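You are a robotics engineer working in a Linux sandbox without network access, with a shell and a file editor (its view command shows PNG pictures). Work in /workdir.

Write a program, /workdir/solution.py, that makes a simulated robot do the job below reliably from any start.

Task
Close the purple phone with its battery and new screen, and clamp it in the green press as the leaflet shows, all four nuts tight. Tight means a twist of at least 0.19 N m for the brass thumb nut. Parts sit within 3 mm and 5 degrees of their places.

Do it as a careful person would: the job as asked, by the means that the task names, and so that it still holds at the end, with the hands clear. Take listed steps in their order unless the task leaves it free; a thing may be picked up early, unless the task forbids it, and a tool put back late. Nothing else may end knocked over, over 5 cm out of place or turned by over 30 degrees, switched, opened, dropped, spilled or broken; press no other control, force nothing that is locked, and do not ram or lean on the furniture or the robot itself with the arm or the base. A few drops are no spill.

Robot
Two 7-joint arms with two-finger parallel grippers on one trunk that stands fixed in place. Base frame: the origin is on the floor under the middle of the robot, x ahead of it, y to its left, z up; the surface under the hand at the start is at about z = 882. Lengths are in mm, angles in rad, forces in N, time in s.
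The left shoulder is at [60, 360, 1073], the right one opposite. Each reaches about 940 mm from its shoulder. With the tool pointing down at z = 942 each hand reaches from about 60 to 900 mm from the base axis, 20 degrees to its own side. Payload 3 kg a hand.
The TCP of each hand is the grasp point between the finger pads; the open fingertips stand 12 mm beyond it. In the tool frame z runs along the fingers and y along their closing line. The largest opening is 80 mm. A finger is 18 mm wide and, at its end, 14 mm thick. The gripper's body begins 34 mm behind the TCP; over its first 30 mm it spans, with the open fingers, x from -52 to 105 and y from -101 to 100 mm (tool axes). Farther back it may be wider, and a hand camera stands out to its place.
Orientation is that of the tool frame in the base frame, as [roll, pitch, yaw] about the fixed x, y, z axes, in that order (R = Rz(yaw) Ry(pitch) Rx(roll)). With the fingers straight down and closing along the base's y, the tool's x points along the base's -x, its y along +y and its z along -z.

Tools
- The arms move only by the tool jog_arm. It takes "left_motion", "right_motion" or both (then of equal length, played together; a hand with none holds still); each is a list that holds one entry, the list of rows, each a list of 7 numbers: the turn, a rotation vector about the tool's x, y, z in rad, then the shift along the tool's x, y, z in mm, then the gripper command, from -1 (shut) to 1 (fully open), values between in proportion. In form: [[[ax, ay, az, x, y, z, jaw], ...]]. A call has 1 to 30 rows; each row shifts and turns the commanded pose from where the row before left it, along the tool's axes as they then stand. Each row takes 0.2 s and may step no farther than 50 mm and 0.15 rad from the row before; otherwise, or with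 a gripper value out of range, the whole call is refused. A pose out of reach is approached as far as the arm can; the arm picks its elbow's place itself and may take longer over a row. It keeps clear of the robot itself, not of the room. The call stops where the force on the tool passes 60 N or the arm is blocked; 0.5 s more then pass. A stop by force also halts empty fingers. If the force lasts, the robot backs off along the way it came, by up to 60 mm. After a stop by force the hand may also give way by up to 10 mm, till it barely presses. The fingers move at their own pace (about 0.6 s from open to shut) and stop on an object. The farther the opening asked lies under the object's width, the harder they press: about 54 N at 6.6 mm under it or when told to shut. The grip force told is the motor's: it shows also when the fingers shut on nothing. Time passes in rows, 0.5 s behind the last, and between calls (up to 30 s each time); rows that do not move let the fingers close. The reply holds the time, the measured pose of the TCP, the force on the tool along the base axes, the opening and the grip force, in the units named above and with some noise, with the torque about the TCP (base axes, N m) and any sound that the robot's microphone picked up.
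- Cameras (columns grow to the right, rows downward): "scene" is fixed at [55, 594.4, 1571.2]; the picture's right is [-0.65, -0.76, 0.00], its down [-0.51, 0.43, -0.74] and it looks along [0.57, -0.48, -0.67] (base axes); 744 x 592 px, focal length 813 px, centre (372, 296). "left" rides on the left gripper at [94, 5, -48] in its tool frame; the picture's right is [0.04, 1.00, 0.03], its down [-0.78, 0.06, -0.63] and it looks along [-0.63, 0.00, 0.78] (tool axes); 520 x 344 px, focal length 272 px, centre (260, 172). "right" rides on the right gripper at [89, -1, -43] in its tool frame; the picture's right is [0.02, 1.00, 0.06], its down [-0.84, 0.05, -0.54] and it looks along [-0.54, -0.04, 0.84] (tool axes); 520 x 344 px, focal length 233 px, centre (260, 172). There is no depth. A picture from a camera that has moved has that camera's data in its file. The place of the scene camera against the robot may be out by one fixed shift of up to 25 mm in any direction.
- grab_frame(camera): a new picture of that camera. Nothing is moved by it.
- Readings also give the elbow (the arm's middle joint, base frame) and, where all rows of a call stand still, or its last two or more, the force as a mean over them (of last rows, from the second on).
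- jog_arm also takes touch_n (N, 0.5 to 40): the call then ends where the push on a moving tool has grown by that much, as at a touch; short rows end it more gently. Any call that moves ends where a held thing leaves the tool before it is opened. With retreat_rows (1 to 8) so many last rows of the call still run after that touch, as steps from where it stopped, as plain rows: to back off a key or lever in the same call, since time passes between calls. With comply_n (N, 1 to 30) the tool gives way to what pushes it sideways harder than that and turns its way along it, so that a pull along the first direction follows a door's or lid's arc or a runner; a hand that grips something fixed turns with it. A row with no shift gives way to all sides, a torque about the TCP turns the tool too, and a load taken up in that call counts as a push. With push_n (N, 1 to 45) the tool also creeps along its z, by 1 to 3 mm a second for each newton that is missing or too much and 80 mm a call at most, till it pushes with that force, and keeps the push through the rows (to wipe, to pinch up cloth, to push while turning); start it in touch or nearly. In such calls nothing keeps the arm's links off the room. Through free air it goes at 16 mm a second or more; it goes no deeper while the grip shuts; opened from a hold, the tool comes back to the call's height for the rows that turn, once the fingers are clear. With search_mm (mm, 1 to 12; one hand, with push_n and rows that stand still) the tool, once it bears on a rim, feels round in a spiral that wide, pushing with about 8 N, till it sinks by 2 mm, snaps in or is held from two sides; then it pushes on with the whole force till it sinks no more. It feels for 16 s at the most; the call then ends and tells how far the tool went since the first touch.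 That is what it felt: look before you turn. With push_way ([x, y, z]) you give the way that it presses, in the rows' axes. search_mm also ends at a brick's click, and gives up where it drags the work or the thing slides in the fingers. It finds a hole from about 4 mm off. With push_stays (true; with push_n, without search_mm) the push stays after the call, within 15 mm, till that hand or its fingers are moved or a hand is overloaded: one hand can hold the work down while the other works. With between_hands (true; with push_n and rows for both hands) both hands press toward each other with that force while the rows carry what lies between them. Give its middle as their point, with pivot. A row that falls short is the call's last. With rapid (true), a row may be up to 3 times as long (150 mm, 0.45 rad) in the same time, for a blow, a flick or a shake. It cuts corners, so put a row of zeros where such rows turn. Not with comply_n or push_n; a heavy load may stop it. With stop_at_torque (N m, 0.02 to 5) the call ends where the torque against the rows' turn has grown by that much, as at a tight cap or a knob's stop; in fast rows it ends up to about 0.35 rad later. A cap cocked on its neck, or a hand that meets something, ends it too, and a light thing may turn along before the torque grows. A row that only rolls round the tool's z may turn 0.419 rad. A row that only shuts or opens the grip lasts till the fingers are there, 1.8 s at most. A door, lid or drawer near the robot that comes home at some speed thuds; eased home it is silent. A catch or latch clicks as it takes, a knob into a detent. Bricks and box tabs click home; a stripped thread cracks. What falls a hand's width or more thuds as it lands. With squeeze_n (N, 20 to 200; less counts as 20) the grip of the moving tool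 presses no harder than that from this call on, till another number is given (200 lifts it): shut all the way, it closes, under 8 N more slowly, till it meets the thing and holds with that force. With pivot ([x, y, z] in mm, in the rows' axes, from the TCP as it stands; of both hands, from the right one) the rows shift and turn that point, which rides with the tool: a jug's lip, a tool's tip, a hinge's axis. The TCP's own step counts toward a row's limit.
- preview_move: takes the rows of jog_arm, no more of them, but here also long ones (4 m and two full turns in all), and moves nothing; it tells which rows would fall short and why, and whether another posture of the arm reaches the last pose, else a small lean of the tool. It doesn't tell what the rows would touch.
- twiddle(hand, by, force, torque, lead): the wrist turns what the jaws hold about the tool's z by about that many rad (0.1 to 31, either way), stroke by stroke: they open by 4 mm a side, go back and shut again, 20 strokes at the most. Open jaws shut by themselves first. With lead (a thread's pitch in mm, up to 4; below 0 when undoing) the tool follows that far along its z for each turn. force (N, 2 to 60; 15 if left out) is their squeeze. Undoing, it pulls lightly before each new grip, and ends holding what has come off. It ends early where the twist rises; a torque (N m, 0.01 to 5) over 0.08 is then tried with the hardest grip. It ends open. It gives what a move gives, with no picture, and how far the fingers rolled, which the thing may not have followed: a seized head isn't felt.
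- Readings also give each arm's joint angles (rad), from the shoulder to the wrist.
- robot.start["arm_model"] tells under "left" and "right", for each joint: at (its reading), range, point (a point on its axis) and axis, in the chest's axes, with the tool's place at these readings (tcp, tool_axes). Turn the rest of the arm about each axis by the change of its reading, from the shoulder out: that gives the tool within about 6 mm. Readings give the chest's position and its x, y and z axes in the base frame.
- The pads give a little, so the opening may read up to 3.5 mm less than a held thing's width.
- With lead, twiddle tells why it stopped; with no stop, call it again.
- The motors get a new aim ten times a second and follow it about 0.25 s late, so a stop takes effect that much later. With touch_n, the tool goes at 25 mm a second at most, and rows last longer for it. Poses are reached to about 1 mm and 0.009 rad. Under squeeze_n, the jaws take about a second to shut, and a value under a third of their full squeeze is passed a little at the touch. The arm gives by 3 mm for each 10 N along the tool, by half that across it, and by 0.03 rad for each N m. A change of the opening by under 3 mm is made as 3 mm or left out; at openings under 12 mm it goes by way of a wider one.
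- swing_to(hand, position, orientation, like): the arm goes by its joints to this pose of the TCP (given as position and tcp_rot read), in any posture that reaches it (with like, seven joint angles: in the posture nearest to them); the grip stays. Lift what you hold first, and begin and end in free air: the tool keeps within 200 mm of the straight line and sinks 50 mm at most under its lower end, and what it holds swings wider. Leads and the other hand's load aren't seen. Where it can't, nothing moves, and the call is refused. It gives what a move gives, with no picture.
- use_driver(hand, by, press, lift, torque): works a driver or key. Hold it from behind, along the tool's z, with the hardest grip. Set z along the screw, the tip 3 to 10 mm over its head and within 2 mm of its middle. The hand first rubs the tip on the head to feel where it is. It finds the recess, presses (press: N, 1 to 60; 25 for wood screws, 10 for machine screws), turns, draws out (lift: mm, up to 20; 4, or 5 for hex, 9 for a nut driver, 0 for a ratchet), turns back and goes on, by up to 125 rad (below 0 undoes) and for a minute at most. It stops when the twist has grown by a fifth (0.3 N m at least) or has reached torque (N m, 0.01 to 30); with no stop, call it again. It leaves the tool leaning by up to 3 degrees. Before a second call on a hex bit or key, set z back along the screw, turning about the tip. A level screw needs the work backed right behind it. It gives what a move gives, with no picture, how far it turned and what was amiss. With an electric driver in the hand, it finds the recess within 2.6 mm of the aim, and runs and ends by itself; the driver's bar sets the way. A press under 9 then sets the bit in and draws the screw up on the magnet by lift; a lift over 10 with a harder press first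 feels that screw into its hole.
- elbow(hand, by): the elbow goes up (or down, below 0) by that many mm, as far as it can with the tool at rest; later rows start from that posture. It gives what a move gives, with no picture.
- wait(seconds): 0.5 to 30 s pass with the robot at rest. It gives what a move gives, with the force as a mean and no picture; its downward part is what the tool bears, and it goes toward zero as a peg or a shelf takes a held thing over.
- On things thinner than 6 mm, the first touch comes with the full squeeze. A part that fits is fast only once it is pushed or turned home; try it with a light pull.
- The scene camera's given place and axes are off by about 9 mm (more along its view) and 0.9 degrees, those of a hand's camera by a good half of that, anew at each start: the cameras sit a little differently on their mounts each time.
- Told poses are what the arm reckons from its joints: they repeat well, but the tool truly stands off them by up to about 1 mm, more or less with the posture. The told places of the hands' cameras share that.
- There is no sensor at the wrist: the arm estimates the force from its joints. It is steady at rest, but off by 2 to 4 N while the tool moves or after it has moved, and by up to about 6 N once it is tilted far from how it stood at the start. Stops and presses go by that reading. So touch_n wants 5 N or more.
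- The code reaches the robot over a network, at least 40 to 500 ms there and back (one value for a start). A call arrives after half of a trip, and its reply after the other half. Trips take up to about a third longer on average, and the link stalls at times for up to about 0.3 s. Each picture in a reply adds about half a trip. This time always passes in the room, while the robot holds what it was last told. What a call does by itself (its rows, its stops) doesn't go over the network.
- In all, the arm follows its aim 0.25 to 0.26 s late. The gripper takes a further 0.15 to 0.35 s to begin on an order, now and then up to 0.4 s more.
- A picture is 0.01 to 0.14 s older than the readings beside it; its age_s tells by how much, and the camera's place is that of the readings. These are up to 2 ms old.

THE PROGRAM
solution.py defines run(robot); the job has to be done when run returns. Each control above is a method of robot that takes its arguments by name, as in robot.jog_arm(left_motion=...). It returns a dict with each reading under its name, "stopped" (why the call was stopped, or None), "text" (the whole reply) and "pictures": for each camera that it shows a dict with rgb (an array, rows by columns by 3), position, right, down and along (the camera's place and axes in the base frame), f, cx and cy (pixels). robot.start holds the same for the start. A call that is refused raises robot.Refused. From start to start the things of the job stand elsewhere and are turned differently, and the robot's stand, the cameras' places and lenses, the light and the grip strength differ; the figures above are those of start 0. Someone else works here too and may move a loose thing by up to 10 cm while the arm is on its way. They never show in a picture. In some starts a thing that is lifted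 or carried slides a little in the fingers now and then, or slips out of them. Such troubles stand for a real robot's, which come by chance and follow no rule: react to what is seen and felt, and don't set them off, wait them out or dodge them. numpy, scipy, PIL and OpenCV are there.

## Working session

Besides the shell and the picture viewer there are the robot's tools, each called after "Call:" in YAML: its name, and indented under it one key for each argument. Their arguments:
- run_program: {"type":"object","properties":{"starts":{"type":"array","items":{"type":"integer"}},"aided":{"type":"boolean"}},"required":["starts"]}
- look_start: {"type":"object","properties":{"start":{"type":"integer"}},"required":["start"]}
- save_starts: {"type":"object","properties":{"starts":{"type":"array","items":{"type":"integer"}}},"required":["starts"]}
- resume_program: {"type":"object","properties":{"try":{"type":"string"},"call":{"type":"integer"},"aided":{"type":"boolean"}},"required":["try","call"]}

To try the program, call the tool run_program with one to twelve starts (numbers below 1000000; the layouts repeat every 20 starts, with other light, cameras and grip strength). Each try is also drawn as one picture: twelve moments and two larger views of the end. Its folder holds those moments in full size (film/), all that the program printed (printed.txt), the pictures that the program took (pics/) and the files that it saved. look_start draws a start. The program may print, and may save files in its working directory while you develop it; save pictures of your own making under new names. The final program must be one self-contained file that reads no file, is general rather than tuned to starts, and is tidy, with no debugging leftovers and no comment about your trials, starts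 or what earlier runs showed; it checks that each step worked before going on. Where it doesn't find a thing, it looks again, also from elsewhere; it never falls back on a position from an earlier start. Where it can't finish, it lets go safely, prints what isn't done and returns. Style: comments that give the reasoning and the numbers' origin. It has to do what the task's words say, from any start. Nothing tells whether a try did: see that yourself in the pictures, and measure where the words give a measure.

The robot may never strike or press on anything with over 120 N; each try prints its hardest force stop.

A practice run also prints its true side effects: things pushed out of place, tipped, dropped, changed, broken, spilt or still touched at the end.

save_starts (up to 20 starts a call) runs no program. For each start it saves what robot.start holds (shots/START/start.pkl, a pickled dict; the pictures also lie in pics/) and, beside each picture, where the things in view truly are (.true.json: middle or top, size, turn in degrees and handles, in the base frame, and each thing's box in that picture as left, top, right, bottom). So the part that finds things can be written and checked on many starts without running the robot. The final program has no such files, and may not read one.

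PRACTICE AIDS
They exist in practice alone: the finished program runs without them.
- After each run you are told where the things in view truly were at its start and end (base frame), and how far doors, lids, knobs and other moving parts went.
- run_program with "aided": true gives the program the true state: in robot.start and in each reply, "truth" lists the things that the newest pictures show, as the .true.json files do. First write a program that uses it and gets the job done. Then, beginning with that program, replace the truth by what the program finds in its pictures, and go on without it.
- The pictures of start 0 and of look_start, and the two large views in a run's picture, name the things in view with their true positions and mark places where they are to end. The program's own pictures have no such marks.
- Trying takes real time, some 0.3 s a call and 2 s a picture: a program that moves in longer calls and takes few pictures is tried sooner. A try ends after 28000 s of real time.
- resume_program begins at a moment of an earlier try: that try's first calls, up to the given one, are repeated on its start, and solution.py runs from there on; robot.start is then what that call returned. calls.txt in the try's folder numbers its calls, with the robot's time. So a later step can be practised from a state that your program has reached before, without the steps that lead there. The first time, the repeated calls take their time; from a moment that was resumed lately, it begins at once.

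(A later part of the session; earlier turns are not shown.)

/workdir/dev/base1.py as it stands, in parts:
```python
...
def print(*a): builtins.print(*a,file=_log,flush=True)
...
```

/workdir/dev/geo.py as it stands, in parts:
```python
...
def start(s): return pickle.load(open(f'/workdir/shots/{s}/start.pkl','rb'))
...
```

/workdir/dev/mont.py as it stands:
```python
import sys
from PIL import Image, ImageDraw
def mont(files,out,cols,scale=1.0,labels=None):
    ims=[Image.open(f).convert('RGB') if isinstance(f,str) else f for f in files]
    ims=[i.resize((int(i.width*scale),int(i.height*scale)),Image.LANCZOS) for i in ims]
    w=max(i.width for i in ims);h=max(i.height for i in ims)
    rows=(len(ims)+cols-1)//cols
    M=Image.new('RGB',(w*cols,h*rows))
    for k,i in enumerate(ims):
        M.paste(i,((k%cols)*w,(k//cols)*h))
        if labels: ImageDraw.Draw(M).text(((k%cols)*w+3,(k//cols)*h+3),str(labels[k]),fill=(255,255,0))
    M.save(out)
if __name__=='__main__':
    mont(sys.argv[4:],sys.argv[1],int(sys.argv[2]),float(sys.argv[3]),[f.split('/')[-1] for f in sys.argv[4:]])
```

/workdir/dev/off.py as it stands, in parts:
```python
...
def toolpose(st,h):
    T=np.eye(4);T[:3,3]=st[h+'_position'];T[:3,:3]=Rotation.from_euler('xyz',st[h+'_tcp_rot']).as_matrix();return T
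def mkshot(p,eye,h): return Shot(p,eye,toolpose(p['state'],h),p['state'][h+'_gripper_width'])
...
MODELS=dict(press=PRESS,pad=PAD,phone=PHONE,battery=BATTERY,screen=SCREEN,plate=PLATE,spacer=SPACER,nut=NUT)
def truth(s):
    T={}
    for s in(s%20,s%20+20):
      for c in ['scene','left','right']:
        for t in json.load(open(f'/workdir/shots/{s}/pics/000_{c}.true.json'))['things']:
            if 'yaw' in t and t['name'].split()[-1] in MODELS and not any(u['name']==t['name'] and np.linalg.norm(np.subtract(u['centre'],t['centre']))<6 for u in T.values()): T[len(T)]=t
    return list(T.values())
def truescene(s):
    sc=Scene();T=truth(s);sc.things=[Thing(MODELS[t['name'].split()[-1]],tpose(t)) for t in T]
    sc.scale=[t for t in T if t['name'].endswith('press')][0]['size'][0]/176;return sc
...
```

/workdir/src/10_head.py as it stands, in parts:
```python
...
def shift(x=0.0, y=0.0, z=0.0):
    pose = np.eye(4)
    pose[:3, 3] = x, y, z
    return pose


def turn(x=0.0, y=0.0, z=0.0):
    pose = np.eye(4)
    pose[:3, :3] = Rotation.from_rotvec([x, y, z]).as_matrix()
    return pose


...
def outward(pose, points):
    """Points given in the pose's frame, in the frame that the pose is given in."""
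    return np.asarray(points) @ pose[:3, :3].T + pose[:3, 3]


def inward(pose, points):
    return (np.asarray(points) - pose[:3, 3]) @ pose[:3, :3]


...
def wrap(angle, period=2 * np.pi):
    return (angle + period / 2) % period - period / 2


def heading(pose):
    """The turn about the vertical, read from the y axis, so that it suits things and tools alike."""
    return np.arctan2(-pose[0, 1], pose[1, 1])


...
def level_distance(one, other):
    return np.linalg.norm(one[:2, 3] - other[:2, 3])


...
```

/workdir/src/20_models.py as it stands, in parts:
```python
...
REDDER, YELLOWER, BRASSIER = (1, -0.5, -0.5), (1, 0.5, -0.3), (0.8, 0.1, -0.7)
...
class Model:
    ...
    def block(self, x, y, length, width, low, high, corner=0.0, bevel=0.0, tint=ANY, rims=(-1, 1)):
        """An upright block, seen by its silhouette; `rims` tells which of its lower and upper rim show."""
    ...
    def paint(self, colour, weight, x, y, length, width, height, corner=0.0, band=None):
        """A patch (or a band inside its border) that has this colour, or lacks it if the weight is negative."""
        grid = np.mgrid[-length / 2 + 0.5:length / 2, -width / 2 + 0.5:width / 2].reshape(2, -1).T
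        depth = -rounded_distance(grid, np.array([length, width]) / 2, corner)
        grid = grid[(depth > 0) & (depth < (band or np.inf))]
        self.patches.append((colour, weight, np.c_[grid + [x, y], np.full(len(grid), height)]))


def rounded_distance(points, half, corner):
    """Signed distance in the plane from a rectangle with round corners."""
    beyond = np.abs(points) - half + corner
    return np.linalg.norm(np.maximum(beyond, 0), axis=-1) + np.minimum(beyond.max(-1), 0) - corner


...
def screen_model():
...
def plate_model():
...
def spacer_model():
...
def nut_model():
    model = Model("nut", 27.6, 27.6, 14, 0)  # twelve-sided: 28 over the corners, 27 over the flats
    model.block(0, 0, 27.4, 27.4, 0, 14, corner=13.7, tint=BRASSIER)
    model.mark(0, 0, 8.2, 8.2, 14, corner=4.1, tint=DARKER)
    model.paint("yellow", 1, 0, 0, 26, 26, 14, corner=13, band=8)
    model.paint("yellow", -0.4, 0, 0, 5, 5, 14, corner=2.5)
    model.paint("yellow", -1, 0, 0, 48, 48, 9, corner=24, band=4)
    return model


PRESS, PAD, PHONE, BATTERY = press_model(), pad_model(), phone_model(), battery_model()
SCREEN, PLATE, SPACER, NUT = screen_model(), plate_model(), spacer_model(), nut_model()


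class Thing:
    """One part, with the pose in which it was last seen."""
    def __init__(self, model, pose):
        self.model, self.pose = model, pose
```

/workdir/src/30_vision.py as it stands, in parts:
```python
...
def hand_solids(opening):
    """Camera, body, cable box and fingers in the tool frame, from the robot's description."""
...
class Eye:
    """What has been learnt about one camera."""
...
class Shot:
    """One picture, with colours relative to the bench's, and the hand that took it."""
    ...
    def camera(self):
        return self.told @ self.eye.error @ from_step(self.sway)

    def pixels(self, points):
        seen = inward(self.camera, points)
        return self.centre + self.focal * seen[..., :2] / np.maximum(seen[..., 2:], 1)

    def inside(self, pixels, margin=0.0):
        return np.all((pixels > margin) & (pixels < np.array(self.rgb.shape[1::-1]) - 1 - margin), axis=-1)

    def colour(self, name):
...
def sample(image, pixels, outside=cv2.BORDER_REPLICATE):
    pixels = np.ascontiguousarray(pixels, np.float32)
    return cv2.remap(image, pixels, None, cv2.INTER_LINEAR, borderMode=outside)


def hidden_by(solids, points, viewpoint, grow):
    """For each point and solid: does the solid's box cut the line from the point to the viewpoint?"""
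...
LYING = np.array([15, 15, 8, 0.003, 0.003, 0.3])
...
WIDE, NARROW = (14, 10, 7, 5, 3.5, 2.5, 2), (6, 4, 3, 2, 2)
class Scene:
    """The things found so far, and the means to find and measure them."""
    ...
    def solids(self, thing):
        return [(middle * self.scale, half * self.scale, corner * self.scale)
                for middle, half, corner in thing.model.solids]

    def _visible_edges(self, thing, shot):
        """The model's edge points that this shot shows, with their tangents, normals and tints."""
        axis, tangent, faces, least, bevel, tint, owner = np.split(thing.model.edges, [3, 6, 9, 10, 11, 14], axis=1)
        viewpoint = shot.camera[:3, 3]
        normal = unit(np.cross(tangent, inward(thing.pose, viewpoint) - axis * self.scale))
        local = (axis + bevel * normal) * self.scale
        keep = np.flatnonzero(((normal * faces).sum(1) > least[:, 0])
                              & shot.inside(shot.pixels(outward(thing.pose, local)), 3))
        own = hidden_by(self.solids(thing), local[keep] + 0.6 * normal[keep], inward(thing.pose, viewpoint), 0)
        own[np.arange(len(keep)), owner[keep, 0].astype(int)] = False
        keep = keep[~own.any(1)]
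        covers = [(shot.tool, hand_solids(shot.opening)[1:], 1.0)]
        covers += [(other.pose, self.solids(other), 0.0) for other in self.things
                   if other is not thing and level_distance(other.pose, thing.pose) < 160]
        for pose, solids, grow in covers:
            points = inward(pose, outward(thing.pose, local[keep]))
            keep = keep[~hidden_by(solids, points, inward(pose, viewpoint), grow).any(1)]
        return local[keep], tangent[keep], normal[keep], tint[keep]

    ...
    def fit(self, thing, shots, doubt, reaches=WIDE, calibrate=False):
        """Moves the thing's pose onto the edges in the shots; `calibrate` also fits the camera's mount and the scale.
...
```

View /workdir/tmp/b.png

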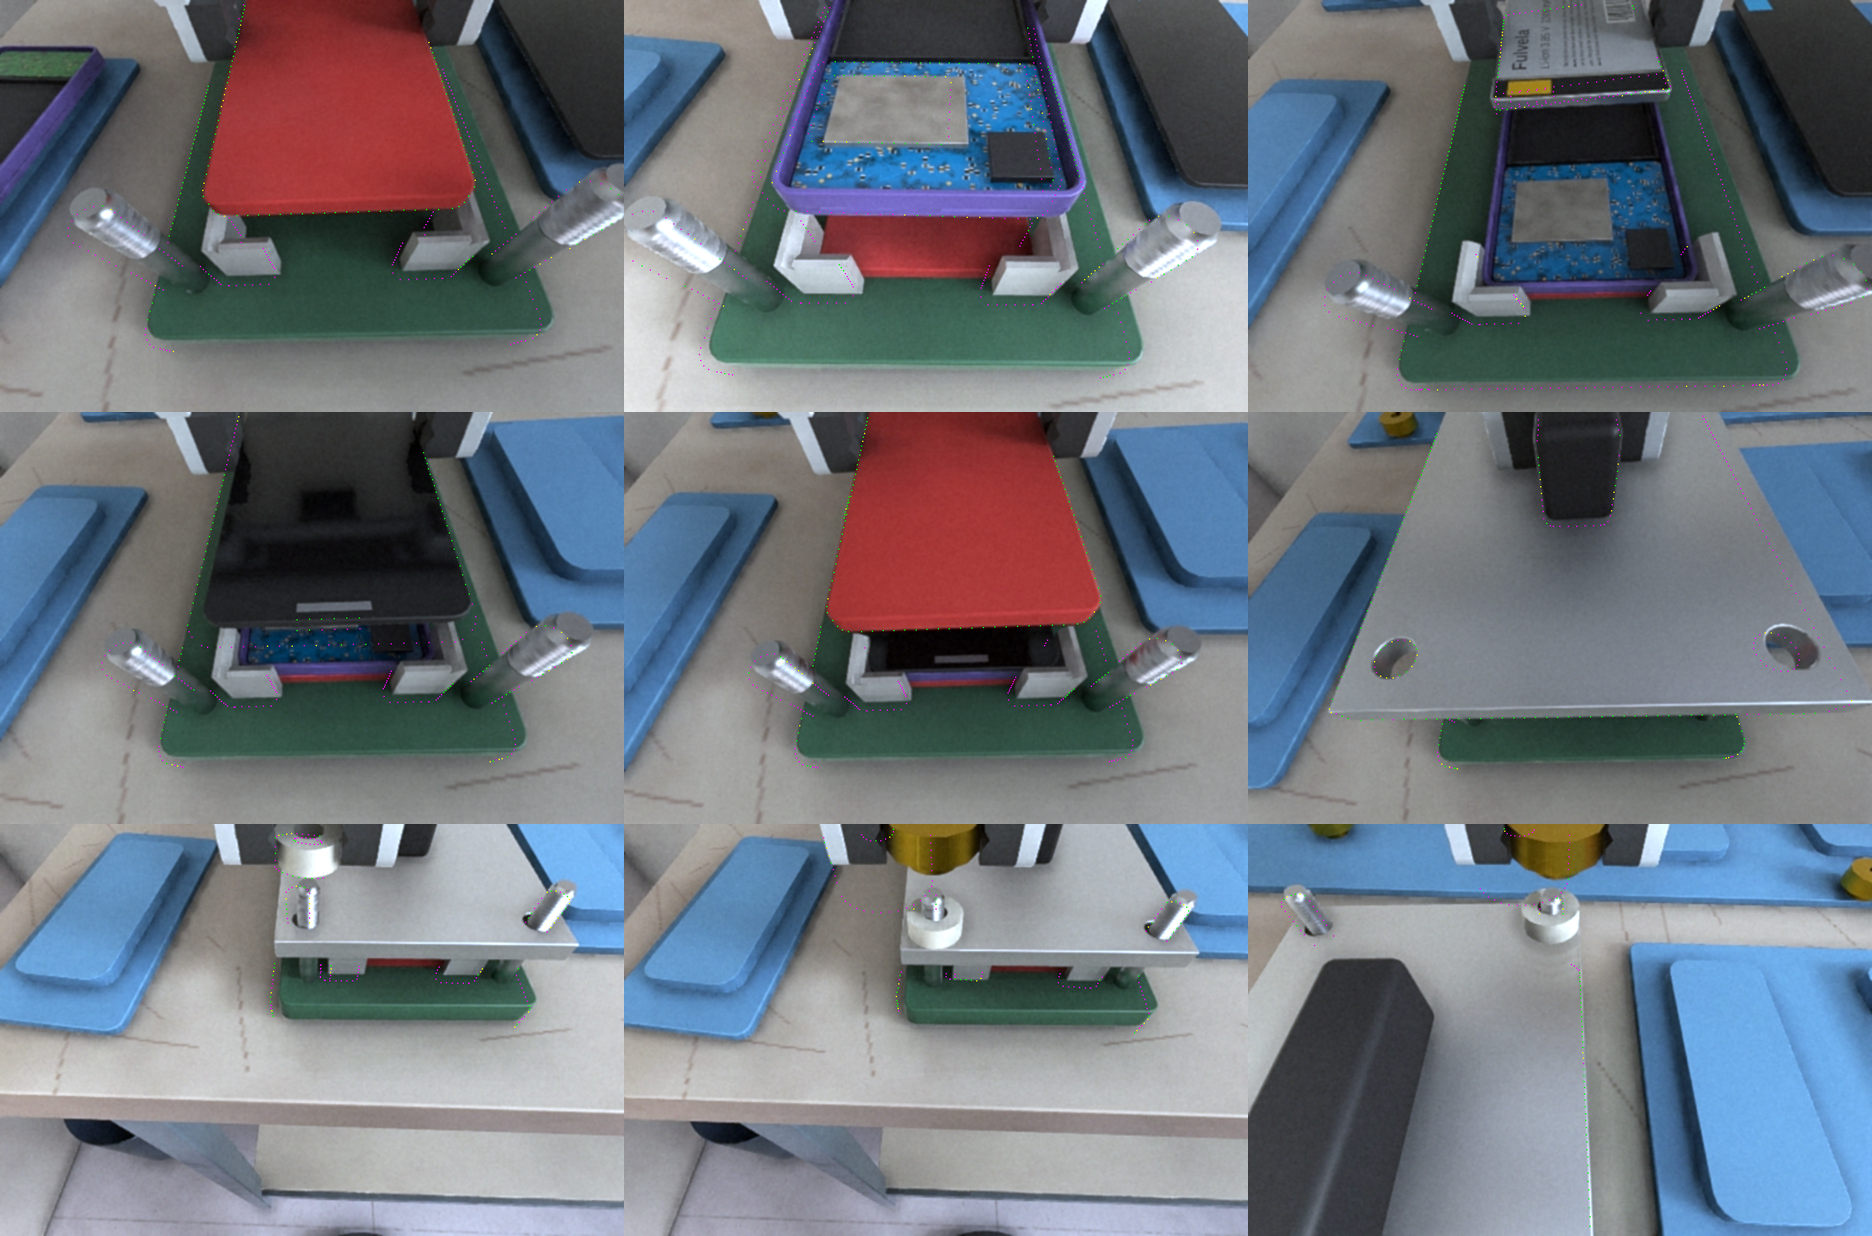

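```bash
cd /workdir/dev && cat > t6.py <<'E'
from off import *
for s in range(20):
    T=truth(s);st=pickle.load(open(f'/workdir/shots/{s}/start.pkl','rb'));o=[]
    def d(t): return '%d/%d'%tuple(np.hypot(t['centre'][0]-60,t['centre'][1]-y)//10 for y in(360,-360))
    for n in MODELS:
        o.append(n[:3]+' '+' '.join(d(t)+(f"T{t['tilt']}" if t['tilt']>3 else '')+(f"y{t['yaw']:.0f}" if n in('battery','screen','phone') else '') for t in T if t['name'].endswith(n)))
    print(s,'|'.join(o),np.round(st['left_position']).astype(int),np.round(st['right_position']).astype(int))
P=pickle.load(open('/workdir/runs/005_start9/pics.pkl','rb'));sc=truescene(9);t=[t for t in truth(9) if t['tilt']>10][0];ims=[];eye=Eye()
for k,p in P.items():
    if k[0]!='l':continue
    sh=mkshot(p,eye,'left');q=sh.pixels(np.array(t['centre']))
    if sh.inside(q,15):
        r=22*sh.focal/np.linalg.norm(sh.camera[:3,3]-t['centre'])*1.2;ims.append(Image.fromarray(p['rgb']).crop((*(q-r),*(q+r))).resize((200,200),Image.BICUBIC).rotate(180))
mont(ims,'/workdir/tmp/b.png',7)
E
rm -f ../tmp/b.png; python t6.py
```

```text
0 pre 45/68|pad 60/55 83/70|pho 37/75y-4|bat 77/72y172|scr 53/59y13|pla 68/78|spa 64/94 64/92 67/91 58/90|nut 61/88 62/85 53/88 56/79 [ 495  413 1217] [ 535 -120 1128]
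1 pre 43/56|pad 60/43 79/59|pho 32/63y-4|bat 72/60y10|scr 52/48y10|pla 63/65|spa 54/81 58/77 58/74 49/77|nut 53/74 51/68 46/75 47/71 [ 570  396 1171] [ 565 -138 1184]
2 pre 55/72|pad 65/60 88/73|pho 47/79y3|bat 84/76y-171|scr 61/66y-5|pla 77/80|spa 74/97 75/94 78/91 67/89|nut 71/90 71/87 67/92 68/82 [ 621  289 1178] [ 605 -167 1208]
3 pre 47/59|pad 62/47 84/58|pho 46/72y0|bat 78/61y-18|scr 56/52y-4|pla 69/66|spa 66/78 64/81 64/75 61/83|nut 67/85 60/71 57/80 61/77 [ 629  261 1218] [ 634 -154 1221]
4 pre 39/58|pad 56/47 76/58|pho 30/69y-2|bat 70/61y9|scr 49/52y4|pla 60/69|spa 56/88 56/83 59/79 54/84|nut 52/79 64/56 46/78 49/75 [ 498  348 1126] [ 569 -133 1129]
5 pre 33/61|pad 49/44 73/61|pho 28/73y15|bat 66/63y-139|scr 41/50y6|pla 57/69|spa 51/86 51/82 43/77 46/84|nut 50/75 59/58 41/80 44/71 [ 423  383 1205] [ 622  -65 1214]
6 pre 42/52|pad 60/41 81/54|pho 34/64y5|bat 74/56y2|scr 52/46y7|pla 65/62|spa 59/80 58/73 55/74 53/75|nut 54/65 49/69 49/73 61/72 [ 568  321 1199] [ 528 -191 1216]
7 pre 42/56|pad 57/38 80/52|pho 35/66y4|bat 74/55y-172|scr 49/45y-3|pla 63/62|spa 58/82 60/78 63/73 53/67|nut 56/74 58/69 51/76 49/69 [ 588  314 1141] [ 567 -217 1188]
8 pre 44/57|pad 60/40 82/52|pho 44/70y-7|bat 76/56y-164|scr 55/47y-14|pla 68/63|spa 64/81 68/79 62/55 61/80|nut 61/76 61/73 56/77 58/70 [ 567  300 1145] [ 611 -208 1149]
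9 pre 46/62|pad 59/45 80/52|pho 45/72y-10|bat 75/56y-2|scr 55/52y-16|pla 70/66|spa 68/84 60/72 69/75 62/81|nut 66/80 64/73 56/78T42 59/75 [ 630  237 1130] [ 552 -214 1126]
10 pre 38/57|pad 57/42 77/55|pho 36/70y6|bat 70/57y-3|scr 49/48y3|pla 61/60|spa 57/84 50/68 58/76 47/73|nut 52/75 51/79 54/64 61/73 [ 459  349 1174] [ 582  -71 1135]
11 pre 46/57|pad 63/44 83/55|pho 44/68y1|bat 78/59y-4|scr 57/50y-6|pla 69/66|spa 66/85 65/79 71/79 60/69|nut 73/54 63/74 57/77 58/74 [ 626  221 1134] [ 613 -298 1147]
12 pre 41/62|pad 54/45 74/54|pho 38/76y1|bat 69/59y-178|scr 48/52y-5|pla 61/69|spa 60/88 61/85 55/76 55/84|nut 51/78 52/73 50/83 61/78 [ 457  388 1118] [ 510 -113 1191]
13 pre 44/54|pad 60/40 80/53|pho 34/62y4|bat 73/56y-176|scr 53/45y4|pla 64/61|spa 58/82 67/49 59/73 52/77|nut 55/74 58/69 49/73 51/66 [ 546  265 1117] [ 533 -240 1201]
14 pre 40/65|pad 55/51 79/69|pho 35/73y9|bat 72/70y-147|scr 47/55y20|pla 62/75|spa 58/91 60/89 58/86 57/82|nut 54/86 51/77 46/83 51/81 [ 452  307 1154] [ 481  -63 1161]
15 pre 52/50|pad 65/34 86/48|pho 47/63y-2|bat 80/50y-11|scr 57/39y-2|pla 72/56|spa 66/73 70/71 60/61 64/61|nut 64/67 67/65 58/69 60/64 [ 626  124 1221] [ 586 -371 1168]
16 pre 34/58|pad 55/44 73/59|pho 28/68y8|bat 66/61y14|scr 47/48y15|pla 56/66|spa 48/82 51/80 43/70 41/78|nut 46/76 48/73 51/77 40/73 [ 551  368 1147] [ 632 -140 1179]
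17 pre 48/50|pad 64/34 81/44|pho 43/62y-20|bat 76/47y-29|scr 57/41y-16|pla 68/55|spa 58/58 66/76 69/67 62/72|nut 63/69 63/63 56/68 58/64 [ 682  143 1155] [ 534 -369 1166]
18 pre 31/70|pad 43/53 67/64|pho 27/79y16|bat 60/68y160|scr 36/59y13|pla 49/75|spa 49/93 53/92 39/84 45/91|nut 46/85 53/87 42/88 41/79 [ 348  425 1223] [ 482   56 1219]
19 pre 38/70|pad 53/54 74/71|pho 29/77y7|bat 68/73y15|scr 46/59y13|pla 60/78|spa 56/95 46/90 58/92 51/90|nut 53/88 54/85 48/80 60/90 [ 529  436 1173] [ 485    0 1124]
```

View /workdir/tmp/b.png

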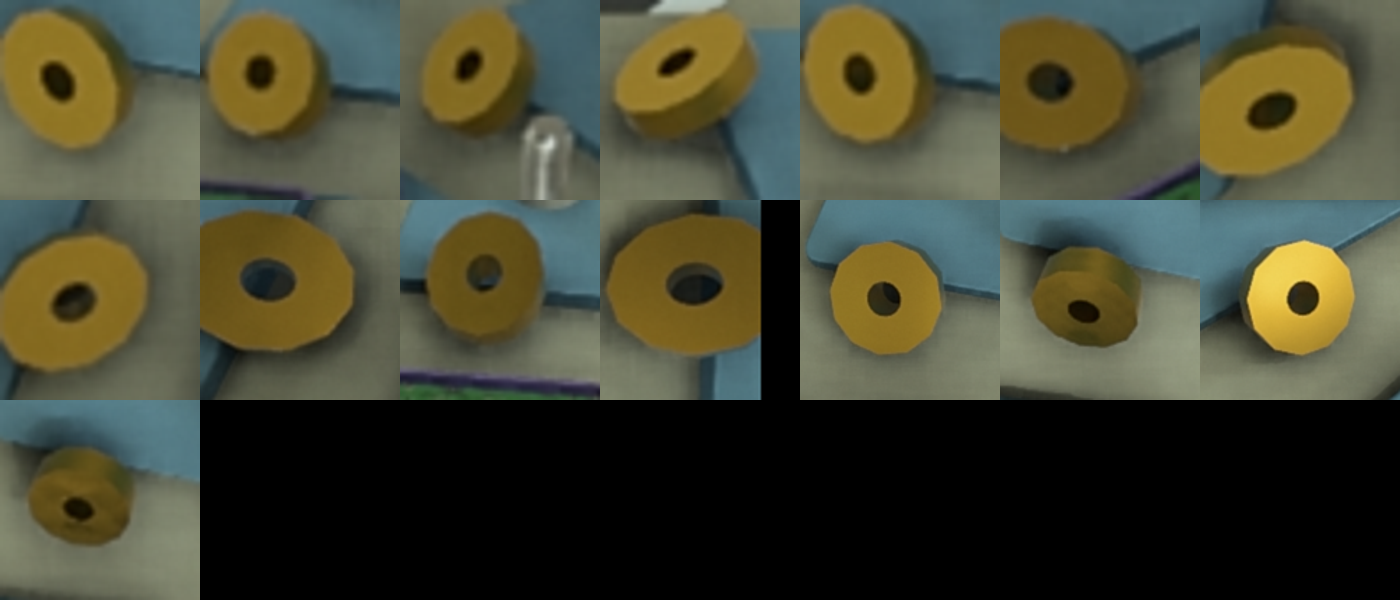

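```bash
cd /workdir && python - <<'E'
s=open('src/20_models.py').read()
def rep(a,b):
    global s
    assert a in s,a
    s=s.replace(a,b)
rep('''    model.block(0, 0, 27.4, 27.4, 0, 14, corner=13.7, tint=BRASSIER)
''','''    model.block(0, 0, 27.4, 27.4, 4.5, 14, corner=13.7, tint=BRASSIER)  # the head; it stands on a narrower collar
''')
rep('''        grid = grid[(depth > 0) & (depth < (band or np.inf))]
''','''        grid = np.random.default_rng(0).permutation(grid[(depth > 0) & (depth < (band or np.inf))])
''')
rep('''        self.model, self.pose = model, pose
''','''        self.model, self.pose = model, pose
        self.loose = True  # neither in a hand nor in the press
''')
rep('''SCREEN, PLATE, SPACER, NUT = screen_model(), plate_model(), spacer_model(), nut_model()
''','''SCREEN, PLATE, SPACER, NUT = screen_model(), plate_model(), spacer_model(), nut_model()
KIT = {PRESS: 1, PAD: 2, PHONE: 1, SCREEN: 1, PLATE: 1, BATTERY: 1, NUT: 4, SPACER: 4}
''')
open('src/20_models.py','w').write(s)
s=open('src/30_vision.py').read()
rep('''        keep = np.flatnonzero(((normal * faces).sum(1) > least[:, 0])
                              & shot.inside(shot.pixels(outward(thing.pose, local)), 3))
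''','''        keep = np.flatnonzero((normal * faces).sum(1) > least[:, 0])
        keep = keep[self._in_sight(thing, shot, outward(thing.pose, local[keep]))]
''')
a=s.index("        covers = [(shot.tool");b=s.index("        return local[keep], tangent")
s=s[:a]+s[b:]
rep('''    def _visible_edges(self''','''    def _in_sight(self, thing, shot, points):
        """Which of the thing's points are in the picture, and neither behind the hand nor behind another thing."""
        seen = shot.shows(points)
        for other in self.things:
            if other is not thing and level_distance(other.pose, thing.pose) < 160:
                viewpoint = inward(other.pose, shot.camera[:3, 3])
                seen[seen] = ~hidden_by(self.solids(other), inward(other.pose, points[seen]), viewpoint, 0).any(1)
        return seen

    def _visible_edges(self''')
rep('''    def inside(self, pixels, margin=0.0):
        return np.all((pixels > margin) & (pixels < np.array(self.rgb.shape[1::-1]) - 1 - margin), axis=-1)
''','''    def inside(self, pixels, margin):
        return np.all((pixels > margin) & (pixels < np.array(self.rgb.shape[1::-1]) - 1 - margin), axis=-1)

    def shows(self, points):
        """Which points are in the picture and not behind the hand."""
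        seen = self.inside(self.pixels(points), 3)
        seen[seen] = ~hidden_by(hand_solids(self.opening)[1:], inward(self.tool, points[seen]),
                                inward(self.tool, self.camera[:3, 3]), 1.0).any(1)
        return seen
''')
s=s.rstrip()+'''

    def colour_match(self, thing, shot):
        """How well the colours at the thing's pose suit it (1 at best), and the share of it that is in sight."""
        match, sight = 0.0, []
        for colour, weight, points in thing.model.patches:
            points = outward(thing.pose, points[:150] * self.scale)
            seen = self._in_sight(thing, shot, points)
            if seen.any():
                match += weight * sample(shot.colour(colour), shot.pixels(points[seen])[None]).mean()
            if weight > 0:
                sight.append(seen.mean())
        return match, min(sight)

    def candidates(self, model, shot, foot, count):
        """The likeliest poses at this height: the model's colour patches are slid over a plan view of the shot."""
        cell = np.clip(model.length / 35, 1.5, 3.5)
        camera = shot.camera[:3, 3]
        radius = 1.7 * (camera[2] - foot)  # flatter views than 30 degrees tell too little
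        ticks = np.arange(-radius, radius, cell)
        grid = np.stack(np.meshgrid(camera[0] + ticks, camera[1] + ticks, [foot], indexing="ij"), -1)[:, :, 0]
        seen = shot.shows(grid.reshape(-1, 3)).reshape(grid.shape[:2])
        layers = [sample(shot.colour(colour), shot.pixels(grid + UP * points[0, 2] * self.scale)) * seen
                  for colour, _, points in model.patches]
        half = int(np.hypot(model.length + 30, model.width + 30) / 2 / cell) + 2
        headings = np.arange(0, model.symmetry, 0.12) if model.symmetry else [0.0]
        scores = np.zeros((len(headings), *seen.shape), np.float32)
        for score, angle in zip(scores, headings):
            for layer, (_, weight, points) in zip(layers, model.patches):
                cells = np.rint(outward(turn(z=angle), points[:2000] * self.scale) / cell).astype(int) + half
                kernel = np.zeros((2 * half + 1, 2 * half + 1))
                np.add.at(kernel, (cells[:, 0], cells[:, 1]), weight / len(cells))
                score += cv2.filter2D(layer, -1, kernel, borderType=cv2.BORDER_CONSTANT)
        best, poses = scores.max(0) * seen, []
        while len(poses) < count and best.max() > 0.2:
            row, column = np.unravel_index(best.argmax(), best.shape)
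            poses.append(shift(*grid[row, column]) @ turn(z=headings[scores[:, row, column].argmax()]))
            best[np.linalg.norm(grid - grid[row, column], axis=-1) < 0.8 * model.width] = 0
        return poses


'''
open('src/30_vision.py','w').write(s)
E
cd dev; cat > t7.py <<'E'
from off import *
cv2.setNumThreads(1)
from multiprocessing import Pool
def one(s):
    R=[];st=pickle.load(open(f'/workdir/shots/{s}/start.pkl','rb'));ts=truescene(s);table=[t for t in ts.things if t.model is PRESS][0].pose[2,3]
    for h in('left','right'):
        sh=Shot(st['pictures'][h],Eye(),toolpose(st,h),80);sc=Scene();sc.scale=ts.scale
        for n,M in MODELS.items():
            foot=table+(0 if M is PRESS else 12 if M.symmetry else 4);hit=set();t0=time.time()
            for pose in sc.candidates(M,sh,foot,KIT[M]+2):
                th=Thing(M,pose);c0=sc.colour_match(th,sh)[0];q=sc.fit(th,[sh],LYING*[1,1,.4,1,1,1],NARROW);c,v=sc.colour_match(th,sh)
                ok=[t for t in ts.things if t.model is M and level_distance(t.pose,th.pose)<22 and(not M.symmetry or abs(wrap(heading(t.pose)-heading(th.pose),M.symmetry))<.1)]
                hit|=set(ok);R.append((n,s,h,'T' if ok else 'F',c0,c,q,v,th.pose[:3,3]-[0,0,table],time.time()-t0))
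            for t in ts.things:
                if t.model is M and t not in hit and ts.colour_match(t,sh)[1]>.9: R.append((n,s,h,'M',0,ts.colour_match(t,sh)[0],0,1,t.pose[:3,3]-[0,0,table],0))
    return R
R=sum(Pool(2).map(one,range(40)),[]);pickle.dump(R,open('/workdir/tmp/R.pkl','wb'))
for n in MODELS:
    print('==',n,'t',round(np.mean([r[9] for r in R if r[0]==n]),2))
    for k in 'TF':
        A=np.array([r[4:7] for r in R if r[0]==n and r[3]==k and r[7]>.8])
        if len(A): print(k,len(A),'colour',np.percentile(A[:,1],[0,5,25,50] if k=='T' else [50,90,97,100]),'edge',np.percentile(A[:,2],[0,5,25,50] if k=='T' else [50,90,97,100]),'prod',np.percentile(A[:,1]*A[:,2],[0,5,25,50] if k=='T' else [50,90,97,100]))
    print('missed',[(r[1],r[2][0]) for r in R if r[0]==n and r[3]=='M'][:20])
E
time OMP_NUM_THREADS=1 OPENBLAS_NUM_THREADS=1 python t7.py
```

```text
== press t 1.1
T 7 colour [0.65 0.67 0.73 0.78] edge [0.41 0.42 0.48 0.8 ] prod [0.28 0.3  0.33 0.65]
F 135 colour [0.29 0.36 0.39 0.65] edge [0.19 0.26 0.29 0.32] prod [0.05 0.08 0.1  0.2 ]
missed []
== pad t 0.41
T 46 colour [0.63 0.77 0.97 0.98] edge [0.89 1.   1.   1.  ] prod [0.63 0.75 0.97 0.98]
F 146 colour [0.43 0.61 0.66 0.77] edge [0.44 0.53 0.63 0.7 ] prod [0.18 0.32 0.4  0.52]
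missed []
== phone t 1.4
T 4 colour [0.78 0.79 0.79 0.82] edge [0.62 0.64 0.72 0.81] prod [0.48 0.51 0.6  0.69]
F 196 colour [0.45 0.57 0.61 0.67] edge [0.1  0.16 0.2  0.23] prod [0.04 0.07 0.1  0.13]
missed []
== battery t 3.91
T 38 colour [0.77 0.83 0.92 0.95] edge [0.83 0.9  0.93 0.95] prod [0.73 0.75 0.86 0.9 ]
F 194 colour [0.67 0.75 0.78 0.82] edge [0.36 0.47 0.5  0.6 ] prod [0.23 0.34 0.37 0.42]
missed [(2, 'l'), (18, 'l'), (20, 'l'), (22, 'r'), (38, 'l')]
== screen t 1.73
T 10 colour [0.86 0.86 0.93 0.94] edge [0.53 0.62 0.77 0.82] prod [0.5  0.59 0.74 0.78]
F 198 colour [0.51 0.62 0.67 0.69] edge [0.15 0.3  0.39 0.59] prod [0.07 0.15 0.21 0.33]
missed []
== plate t 0.64
T 56 colour [0.87 0.89 0.93 0.95] edge [0.82 0.84 0.9  0.92] prod [0.74 0.78 0.84 0.87]
F 129 colour [0.7  0.75 0.8  0.82] edge [0.21 0.31 0.39 0.44] prod [0.15 0.22 0.28 0.33]
missed [(0, 'r')]
== spacer t 0.44
T 196 colour [0.23 0.34 0.52 0.68] edge [0.64 0.72 0.79 0.84] prod [0.2  0.27 0.43 0.56]
F 62 colour [0.26 0.39 0.41 0.42] edge [0.53 0.65 0.69 0.78] prod [0.13 0.21 0.24 0.27]
missed [(14, 'r'), (15, 'l'), (15, 'l'), (17, 'l'), (19, 'r'), (19, 'r'), (22, 'r'), (34, 'l'), (34, 'r'), (34, 'r'), (34, 'r'), (34, 'r')]
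== nut t 0.44
T 211 colour [0.21 0.49 0.54 0.57] edge [0.11 0.66 0.73 0.78] prod [0.02 0.34 0.41 0.44]
F 203 colour [0.21 0.3  0.34 0.39] edge [0.27 0.36 0.41 0.47] prod [0.05 0.09 0.11 0.16]
missed []
real	7m2.055s
user	13m9.315s
sys	0m11.760s
```

```bash
cd /workdir && python - <<'E'
s=open('src/20_models.py').read()
def rep(a,b):
    global s
    assert a in s,a
    s=s.replace(a,b)
a=s.index("        grid = np.mgrid[-length");b=s.index("        self.patches.append")
s=s[:a]+'''        grid = (np.outer(np.arange(1, 3000), [0.754878, 0.569840]) % 1 - 0.5) * [length, width]  # an even scatter
        depth = -rounded_distance(grid, np.array([length, width]) / 2, corner)
        grid = grid[(depth > 0) & (depth < (band or np.inf))][:100]
'''+s[b:]
open('src/20_models.py','w').write(s)
s=open('src/30_vision.py').read()
rep("points[:150]","points")
a=s.index("        layers = [sample(shot.colour");b=s.index("        best, poses = scores.max")
s=s[:a]+'''        left, top, columns, rows = cv2.boundingRect(seen.astype(np.uint8))
        grid, seen = grid[top:top + rows, left:left + columns], seen[top:top + rows, left:left + columns]
        border = int(np.hypot(model.length + 30, model.width + 30) / 2 / cell) + 4
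        headings = np.arange(0, model.symmetry, 0.12) if model.symmetry else [0.0]
        scores = np.zeros((len(headings), rows, columns), np.float32)
        for colour, weight, points in model.patches:
            points = points[:24 if model.symmetry else None] * self.scale
            layer = sample(shot.colour(colour), shot.pixels(grid + UP * points[0, 2])) * seen
            layer = np.pad(layer * np.float32(weight / len(points)), border)
            for score, angle in zip(scores, headings):
                for row, column, _ in np.rint(outward(turn(z=angle), points) / cell).astype(int) + border:
                    score += layer[row:row + rows, column:column + columns]
'''+s[b:]
open('src/30_vision.py','w').write(s)
E
cd dev; cat > t8.py <<'E'
from off import *
R=pickle.load(open('/workdir/tmp/R.pkl','rb'));ims=[];lab=[]
sel=[r for r in R if r[0]=='spacer' and r[3]=='M']+sorted([r for r in R if r[0]=='spacer' and r[3]=='T' and r[7]>.8],key=lambda r:r[5]*r[6])[:8]+sorted([r for r in R if r[0]=='spacer' and r[3]=='F' and r[7]>.8],key=lambda r:-r[5]*r[6])[:10]+[r for r in R if r[0]!='spacer' and r[3]=='M']+sorted([r for r in R if r[0]=='nut' and r[3]=='T' and r[7]>.8],key=lambda r:r[5]*r[6])[:4]
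for r in sel:
    st=pickle.load(open(f'/workdir/shots/{r[1]}/start.pkl','rb'));h=r[2];sh=Shot(st['pictures'][h],Eye(),toolpose(st,h),80)
    p=r[8]+[0,0,[t for t in truescene(r[1]).things if t.model is PRESS][0].pose[2,3]];q=sh.pixels(p);d=np.linalg.norm(sh.camera[:3,3]-p);k=25 if r[0] in('spacer','nut') else 50
    ims.append(Image.fromarray(np.clip(sh.rgb*150,0,255).astype(np.uint8)).crop((*(q-k),*(q+k))).resize((140,140),Image.BICUBIC).rotate(180));lab.append(f'{r[1]}{h[0]} {r[3]} {r[5]:.2f} {r[6]:.2f} d{d:.0f}')
mont(ims,'/workdir/tmp/b.png',10,1,lab)
E
rm -f ../tmp/b.png; python t8.py
```

```text
(no output)
```

View /workdir/tmp/b.png

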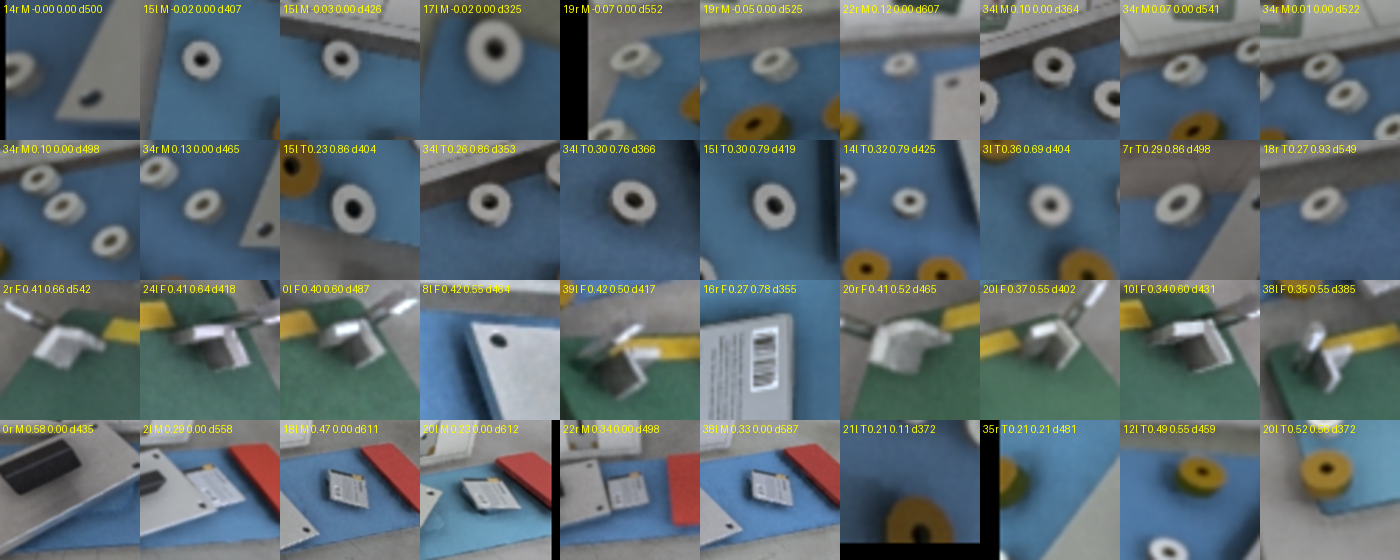

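```bash
cd /workdir/dev && cat > t9.py <<'E'
from off import *
names=set()
for s in range(20):
    for c in['scene','left','right']:
        J=json.load(open(f'/workdir/shots/{s}/pics/000_{c}.true.json'))
        for t in J['things']: names.add(t['name'])
print(names)
ims=[]
for s in(1,4,13,15,18,22):
    st=pickle.load(open(f'/workdir/shots/{s}/start.pkl','rb'));h='left';sh=Shot(st['pictures'][h],Eye(),toolpose(st,h),80)
    ims.append(Image.fromarray(np.clip(sh.rgb*150,0,255).astype(np.uint8)).rotate(180))
mont(ims,'/workdir/tmp/b.png',3,1)
E
rm -f ../tmp/b.png; python t9.py
```

```text
{'pressure plate', 'corroded circuit board', 'phone mat', 'screen mat', 'nylon spacer', 'open purple phone', 'red press pad', 'replacement screen', 'press parts mat', 'pouch battery', 'bath lid', 'brass thumb nut', 'green screen press'}
```

View /workdir/tmp/b.png

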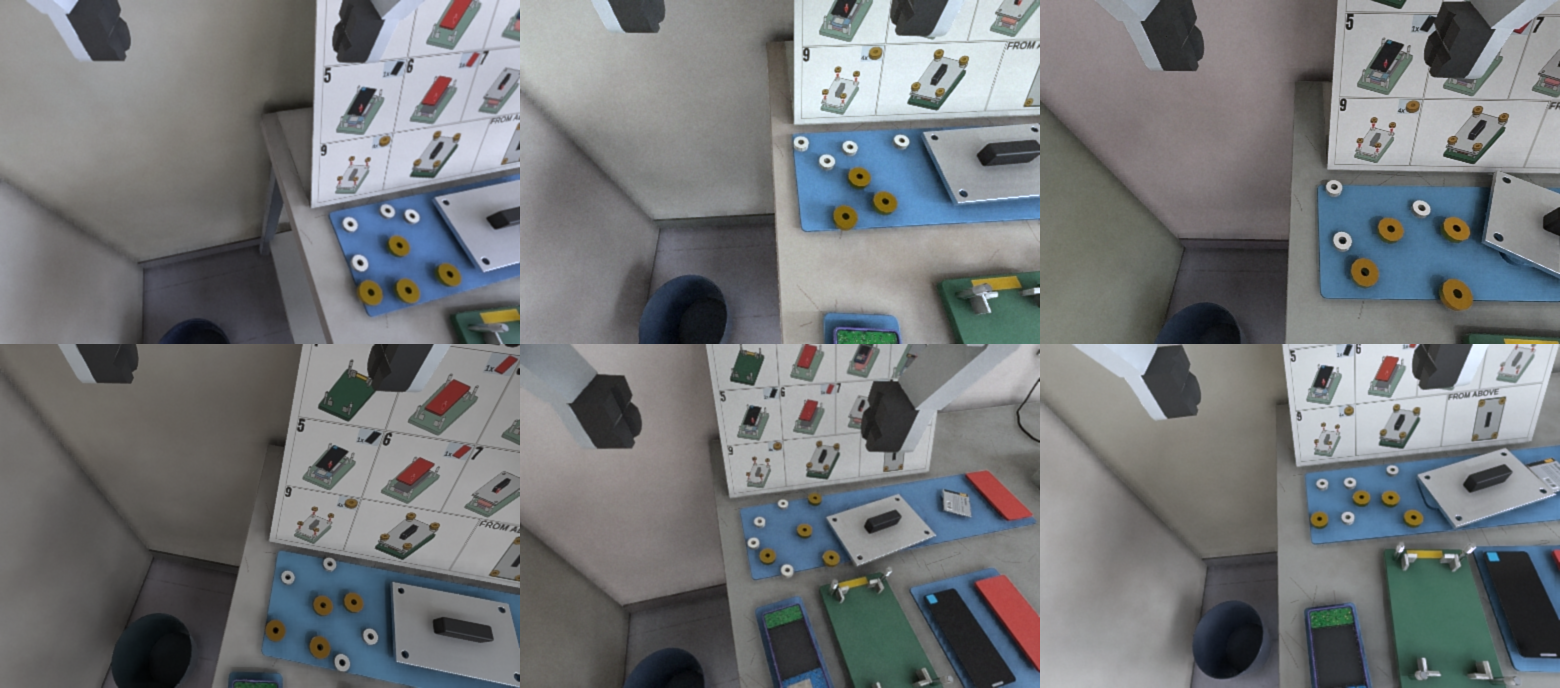

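```bash
cd /workdir && ls runs/006_start4 | head -5; ls runs/006_start4/pics | head -8; head -12 runs/006_start4/calls.txt | cut -c1-200; grep -h -o "stopped[^|]*" runs/00[6-9]*/calls.txt | sort | uniq -c | sort -rn | head; grep -h -v "None$" runs/00[6-9]*/log.txt | grep " F " | sed 's/.* w //' | cut -d' ' -f3- | sed 's/[0-9.]\+/N/g' | sort | uniq -c | sort -rn | head; df -h /workdir | tail -1; cd dev; python - <<'E'
from off import *
o=[]
for s in range(40):
    st=pickle.load(open(f'/workdir/shots/{s}/start.pkl','rb'))
    for h in('left','right'):
        sh=Shot(st['pictures'][h],Eye(),toolpose(st,h),80);c=np.linalg.inv(sh.tool)@sh.told
        o.append([*(sh.rgb.shape[0]-sh.pixels(outward(sh.tool,np.array([[0,0,3],[13.7,0,12.]])))[:,1]),sh.focal,*c[:3,3],np.degrees(np.arcsin(-c[0,2])),*sh.rgb.shape[:2]])
print(np.percentile(o,[0,5,25,50,75,100],axis=0))
print(st['arm_model']['left'].keys() if isinstance(st['arm_model']['left'],dict) else 0, str(st['arm_model']['right'])[:1500])
E
```

```text
bat_after.png
bat_down.png
bat_grip.png
bat_held.png
bat_high.png
000_left.json
000_left.png
000_right.json
000_right.png
000_scene.json
000_scene.png
003_right.json
003_right.png
1 1.4 s jog_arm
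2 2.9 s jog_arm
3 3.0 s grab_frame
4 4.2 s jog_arm
5 4.2 s grab_frame
6 5.2 s jog_arm
7 6.0 s jog_arm
8 6.8 s jog_arm
9 7.5 s jog_arm
10 8.9 s jog_arm
11 9.7 s jog_arm
12 10.4 s jog_arm
     86 [(N, -N), (N, -N), (N, N)]  []
     21 [(N, -N), (N, N), (N, N)]  []
     17 [(N, N), (N, -N), (N, N), (N, N)]  []
      6 stopped in row N (left hand): the force on the tool changed by as much as was asked; the commanded pose now lies on the row's line, as far along as the tool got
      4 stopped in row N (right hand): the force on the tool changed by as much as was asked; the commanded pose now lies on the row's line, as far along as the tool got
      4 [(N, -N), (N, -N), (N, N), (N, N)]  []
      3 [(N, -N), (N, -N), (N, N)] stopped in row N (left hand): the torque grew by the amount  []
      2 the twist at the wrist rose to the torque asked for
      1 [(N, N), (N, -N), (N, N), (N, N)] stopped in row N (left hand): the torque grew by the amount []
      1 [(N, N), (N, -N), (N, N), (N, N)] stopped in row N (left hand): the force on the tool changed  []
/dev/vda        252G  1.8G   80G   3% /
[[-10.29  45.43 227.    81.8   -6.44 -48.91  29.35 344.   520.  ]
 [ -0.66  53.87 231.68  83.    -5.75 -48.3   29.72 344.   520.  ]
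 [ 19.41  68.31 246.02  85.17  -3.08 -46.03  31.12 344.   520.  ]
 [ 37.82  84.83 257.3   87.54  -0.3  -44.59  33.62 344.   520.  ]
 [ 56.01 100.61 272.1   90.47   4.03 -43.5   36.56 344.   520.  ]
 [ 76.69 118.8  287.9   95.3    6.14 -40.82  39.15 344.   520.  ]]
dict_keys(['at', 'range', 'point', 'axis', 'slides', 'tcp', 'tool_axes']) {'at': [0.55641, 0.25936, 0.08971, 1.40272, -0.02304, 1.48039, 0.64472], 'range': [[-2.86234, 2.86234], [-1.72788, 1.72788], [-2.86234, 2.86234], [0.10472, 3.03687], [-2.86234, 2.86234], [-0.57596, 3.12414], [-3.64774, 2.07694]], 'point': [[60.0, -360.0, 0.0], [60.0, -360.0, 0.0], [128.8, -317.2, 305.4], [192.3, -269.0, 284.4], [505.0, -36.0, 331.9], [505.0, -36.0, 331.9], [575.3, 16.9, 224.9]], 'axis': [[0.0, 0.0, 1.0], [-0.5281, 0.8492, 0.0], [0.2178, 0.1354, 0.9666], [-0.5996, 0.8, 0.023], [0.7957, 0.599, -0.0902], [-0.6014, 0.7989, 0.0], [0.0001, 0.0001, -1.0]], 'slides': [False, False, False, False, False, False, False], 'tcp': [575.3, 16.9, 124.9], 'tool_axes': [[-1.0, -0.0006, -0.0001], [-0.0006, 1.0, 0.0001], [0.0001, 0.0001, -1.0]]}
```

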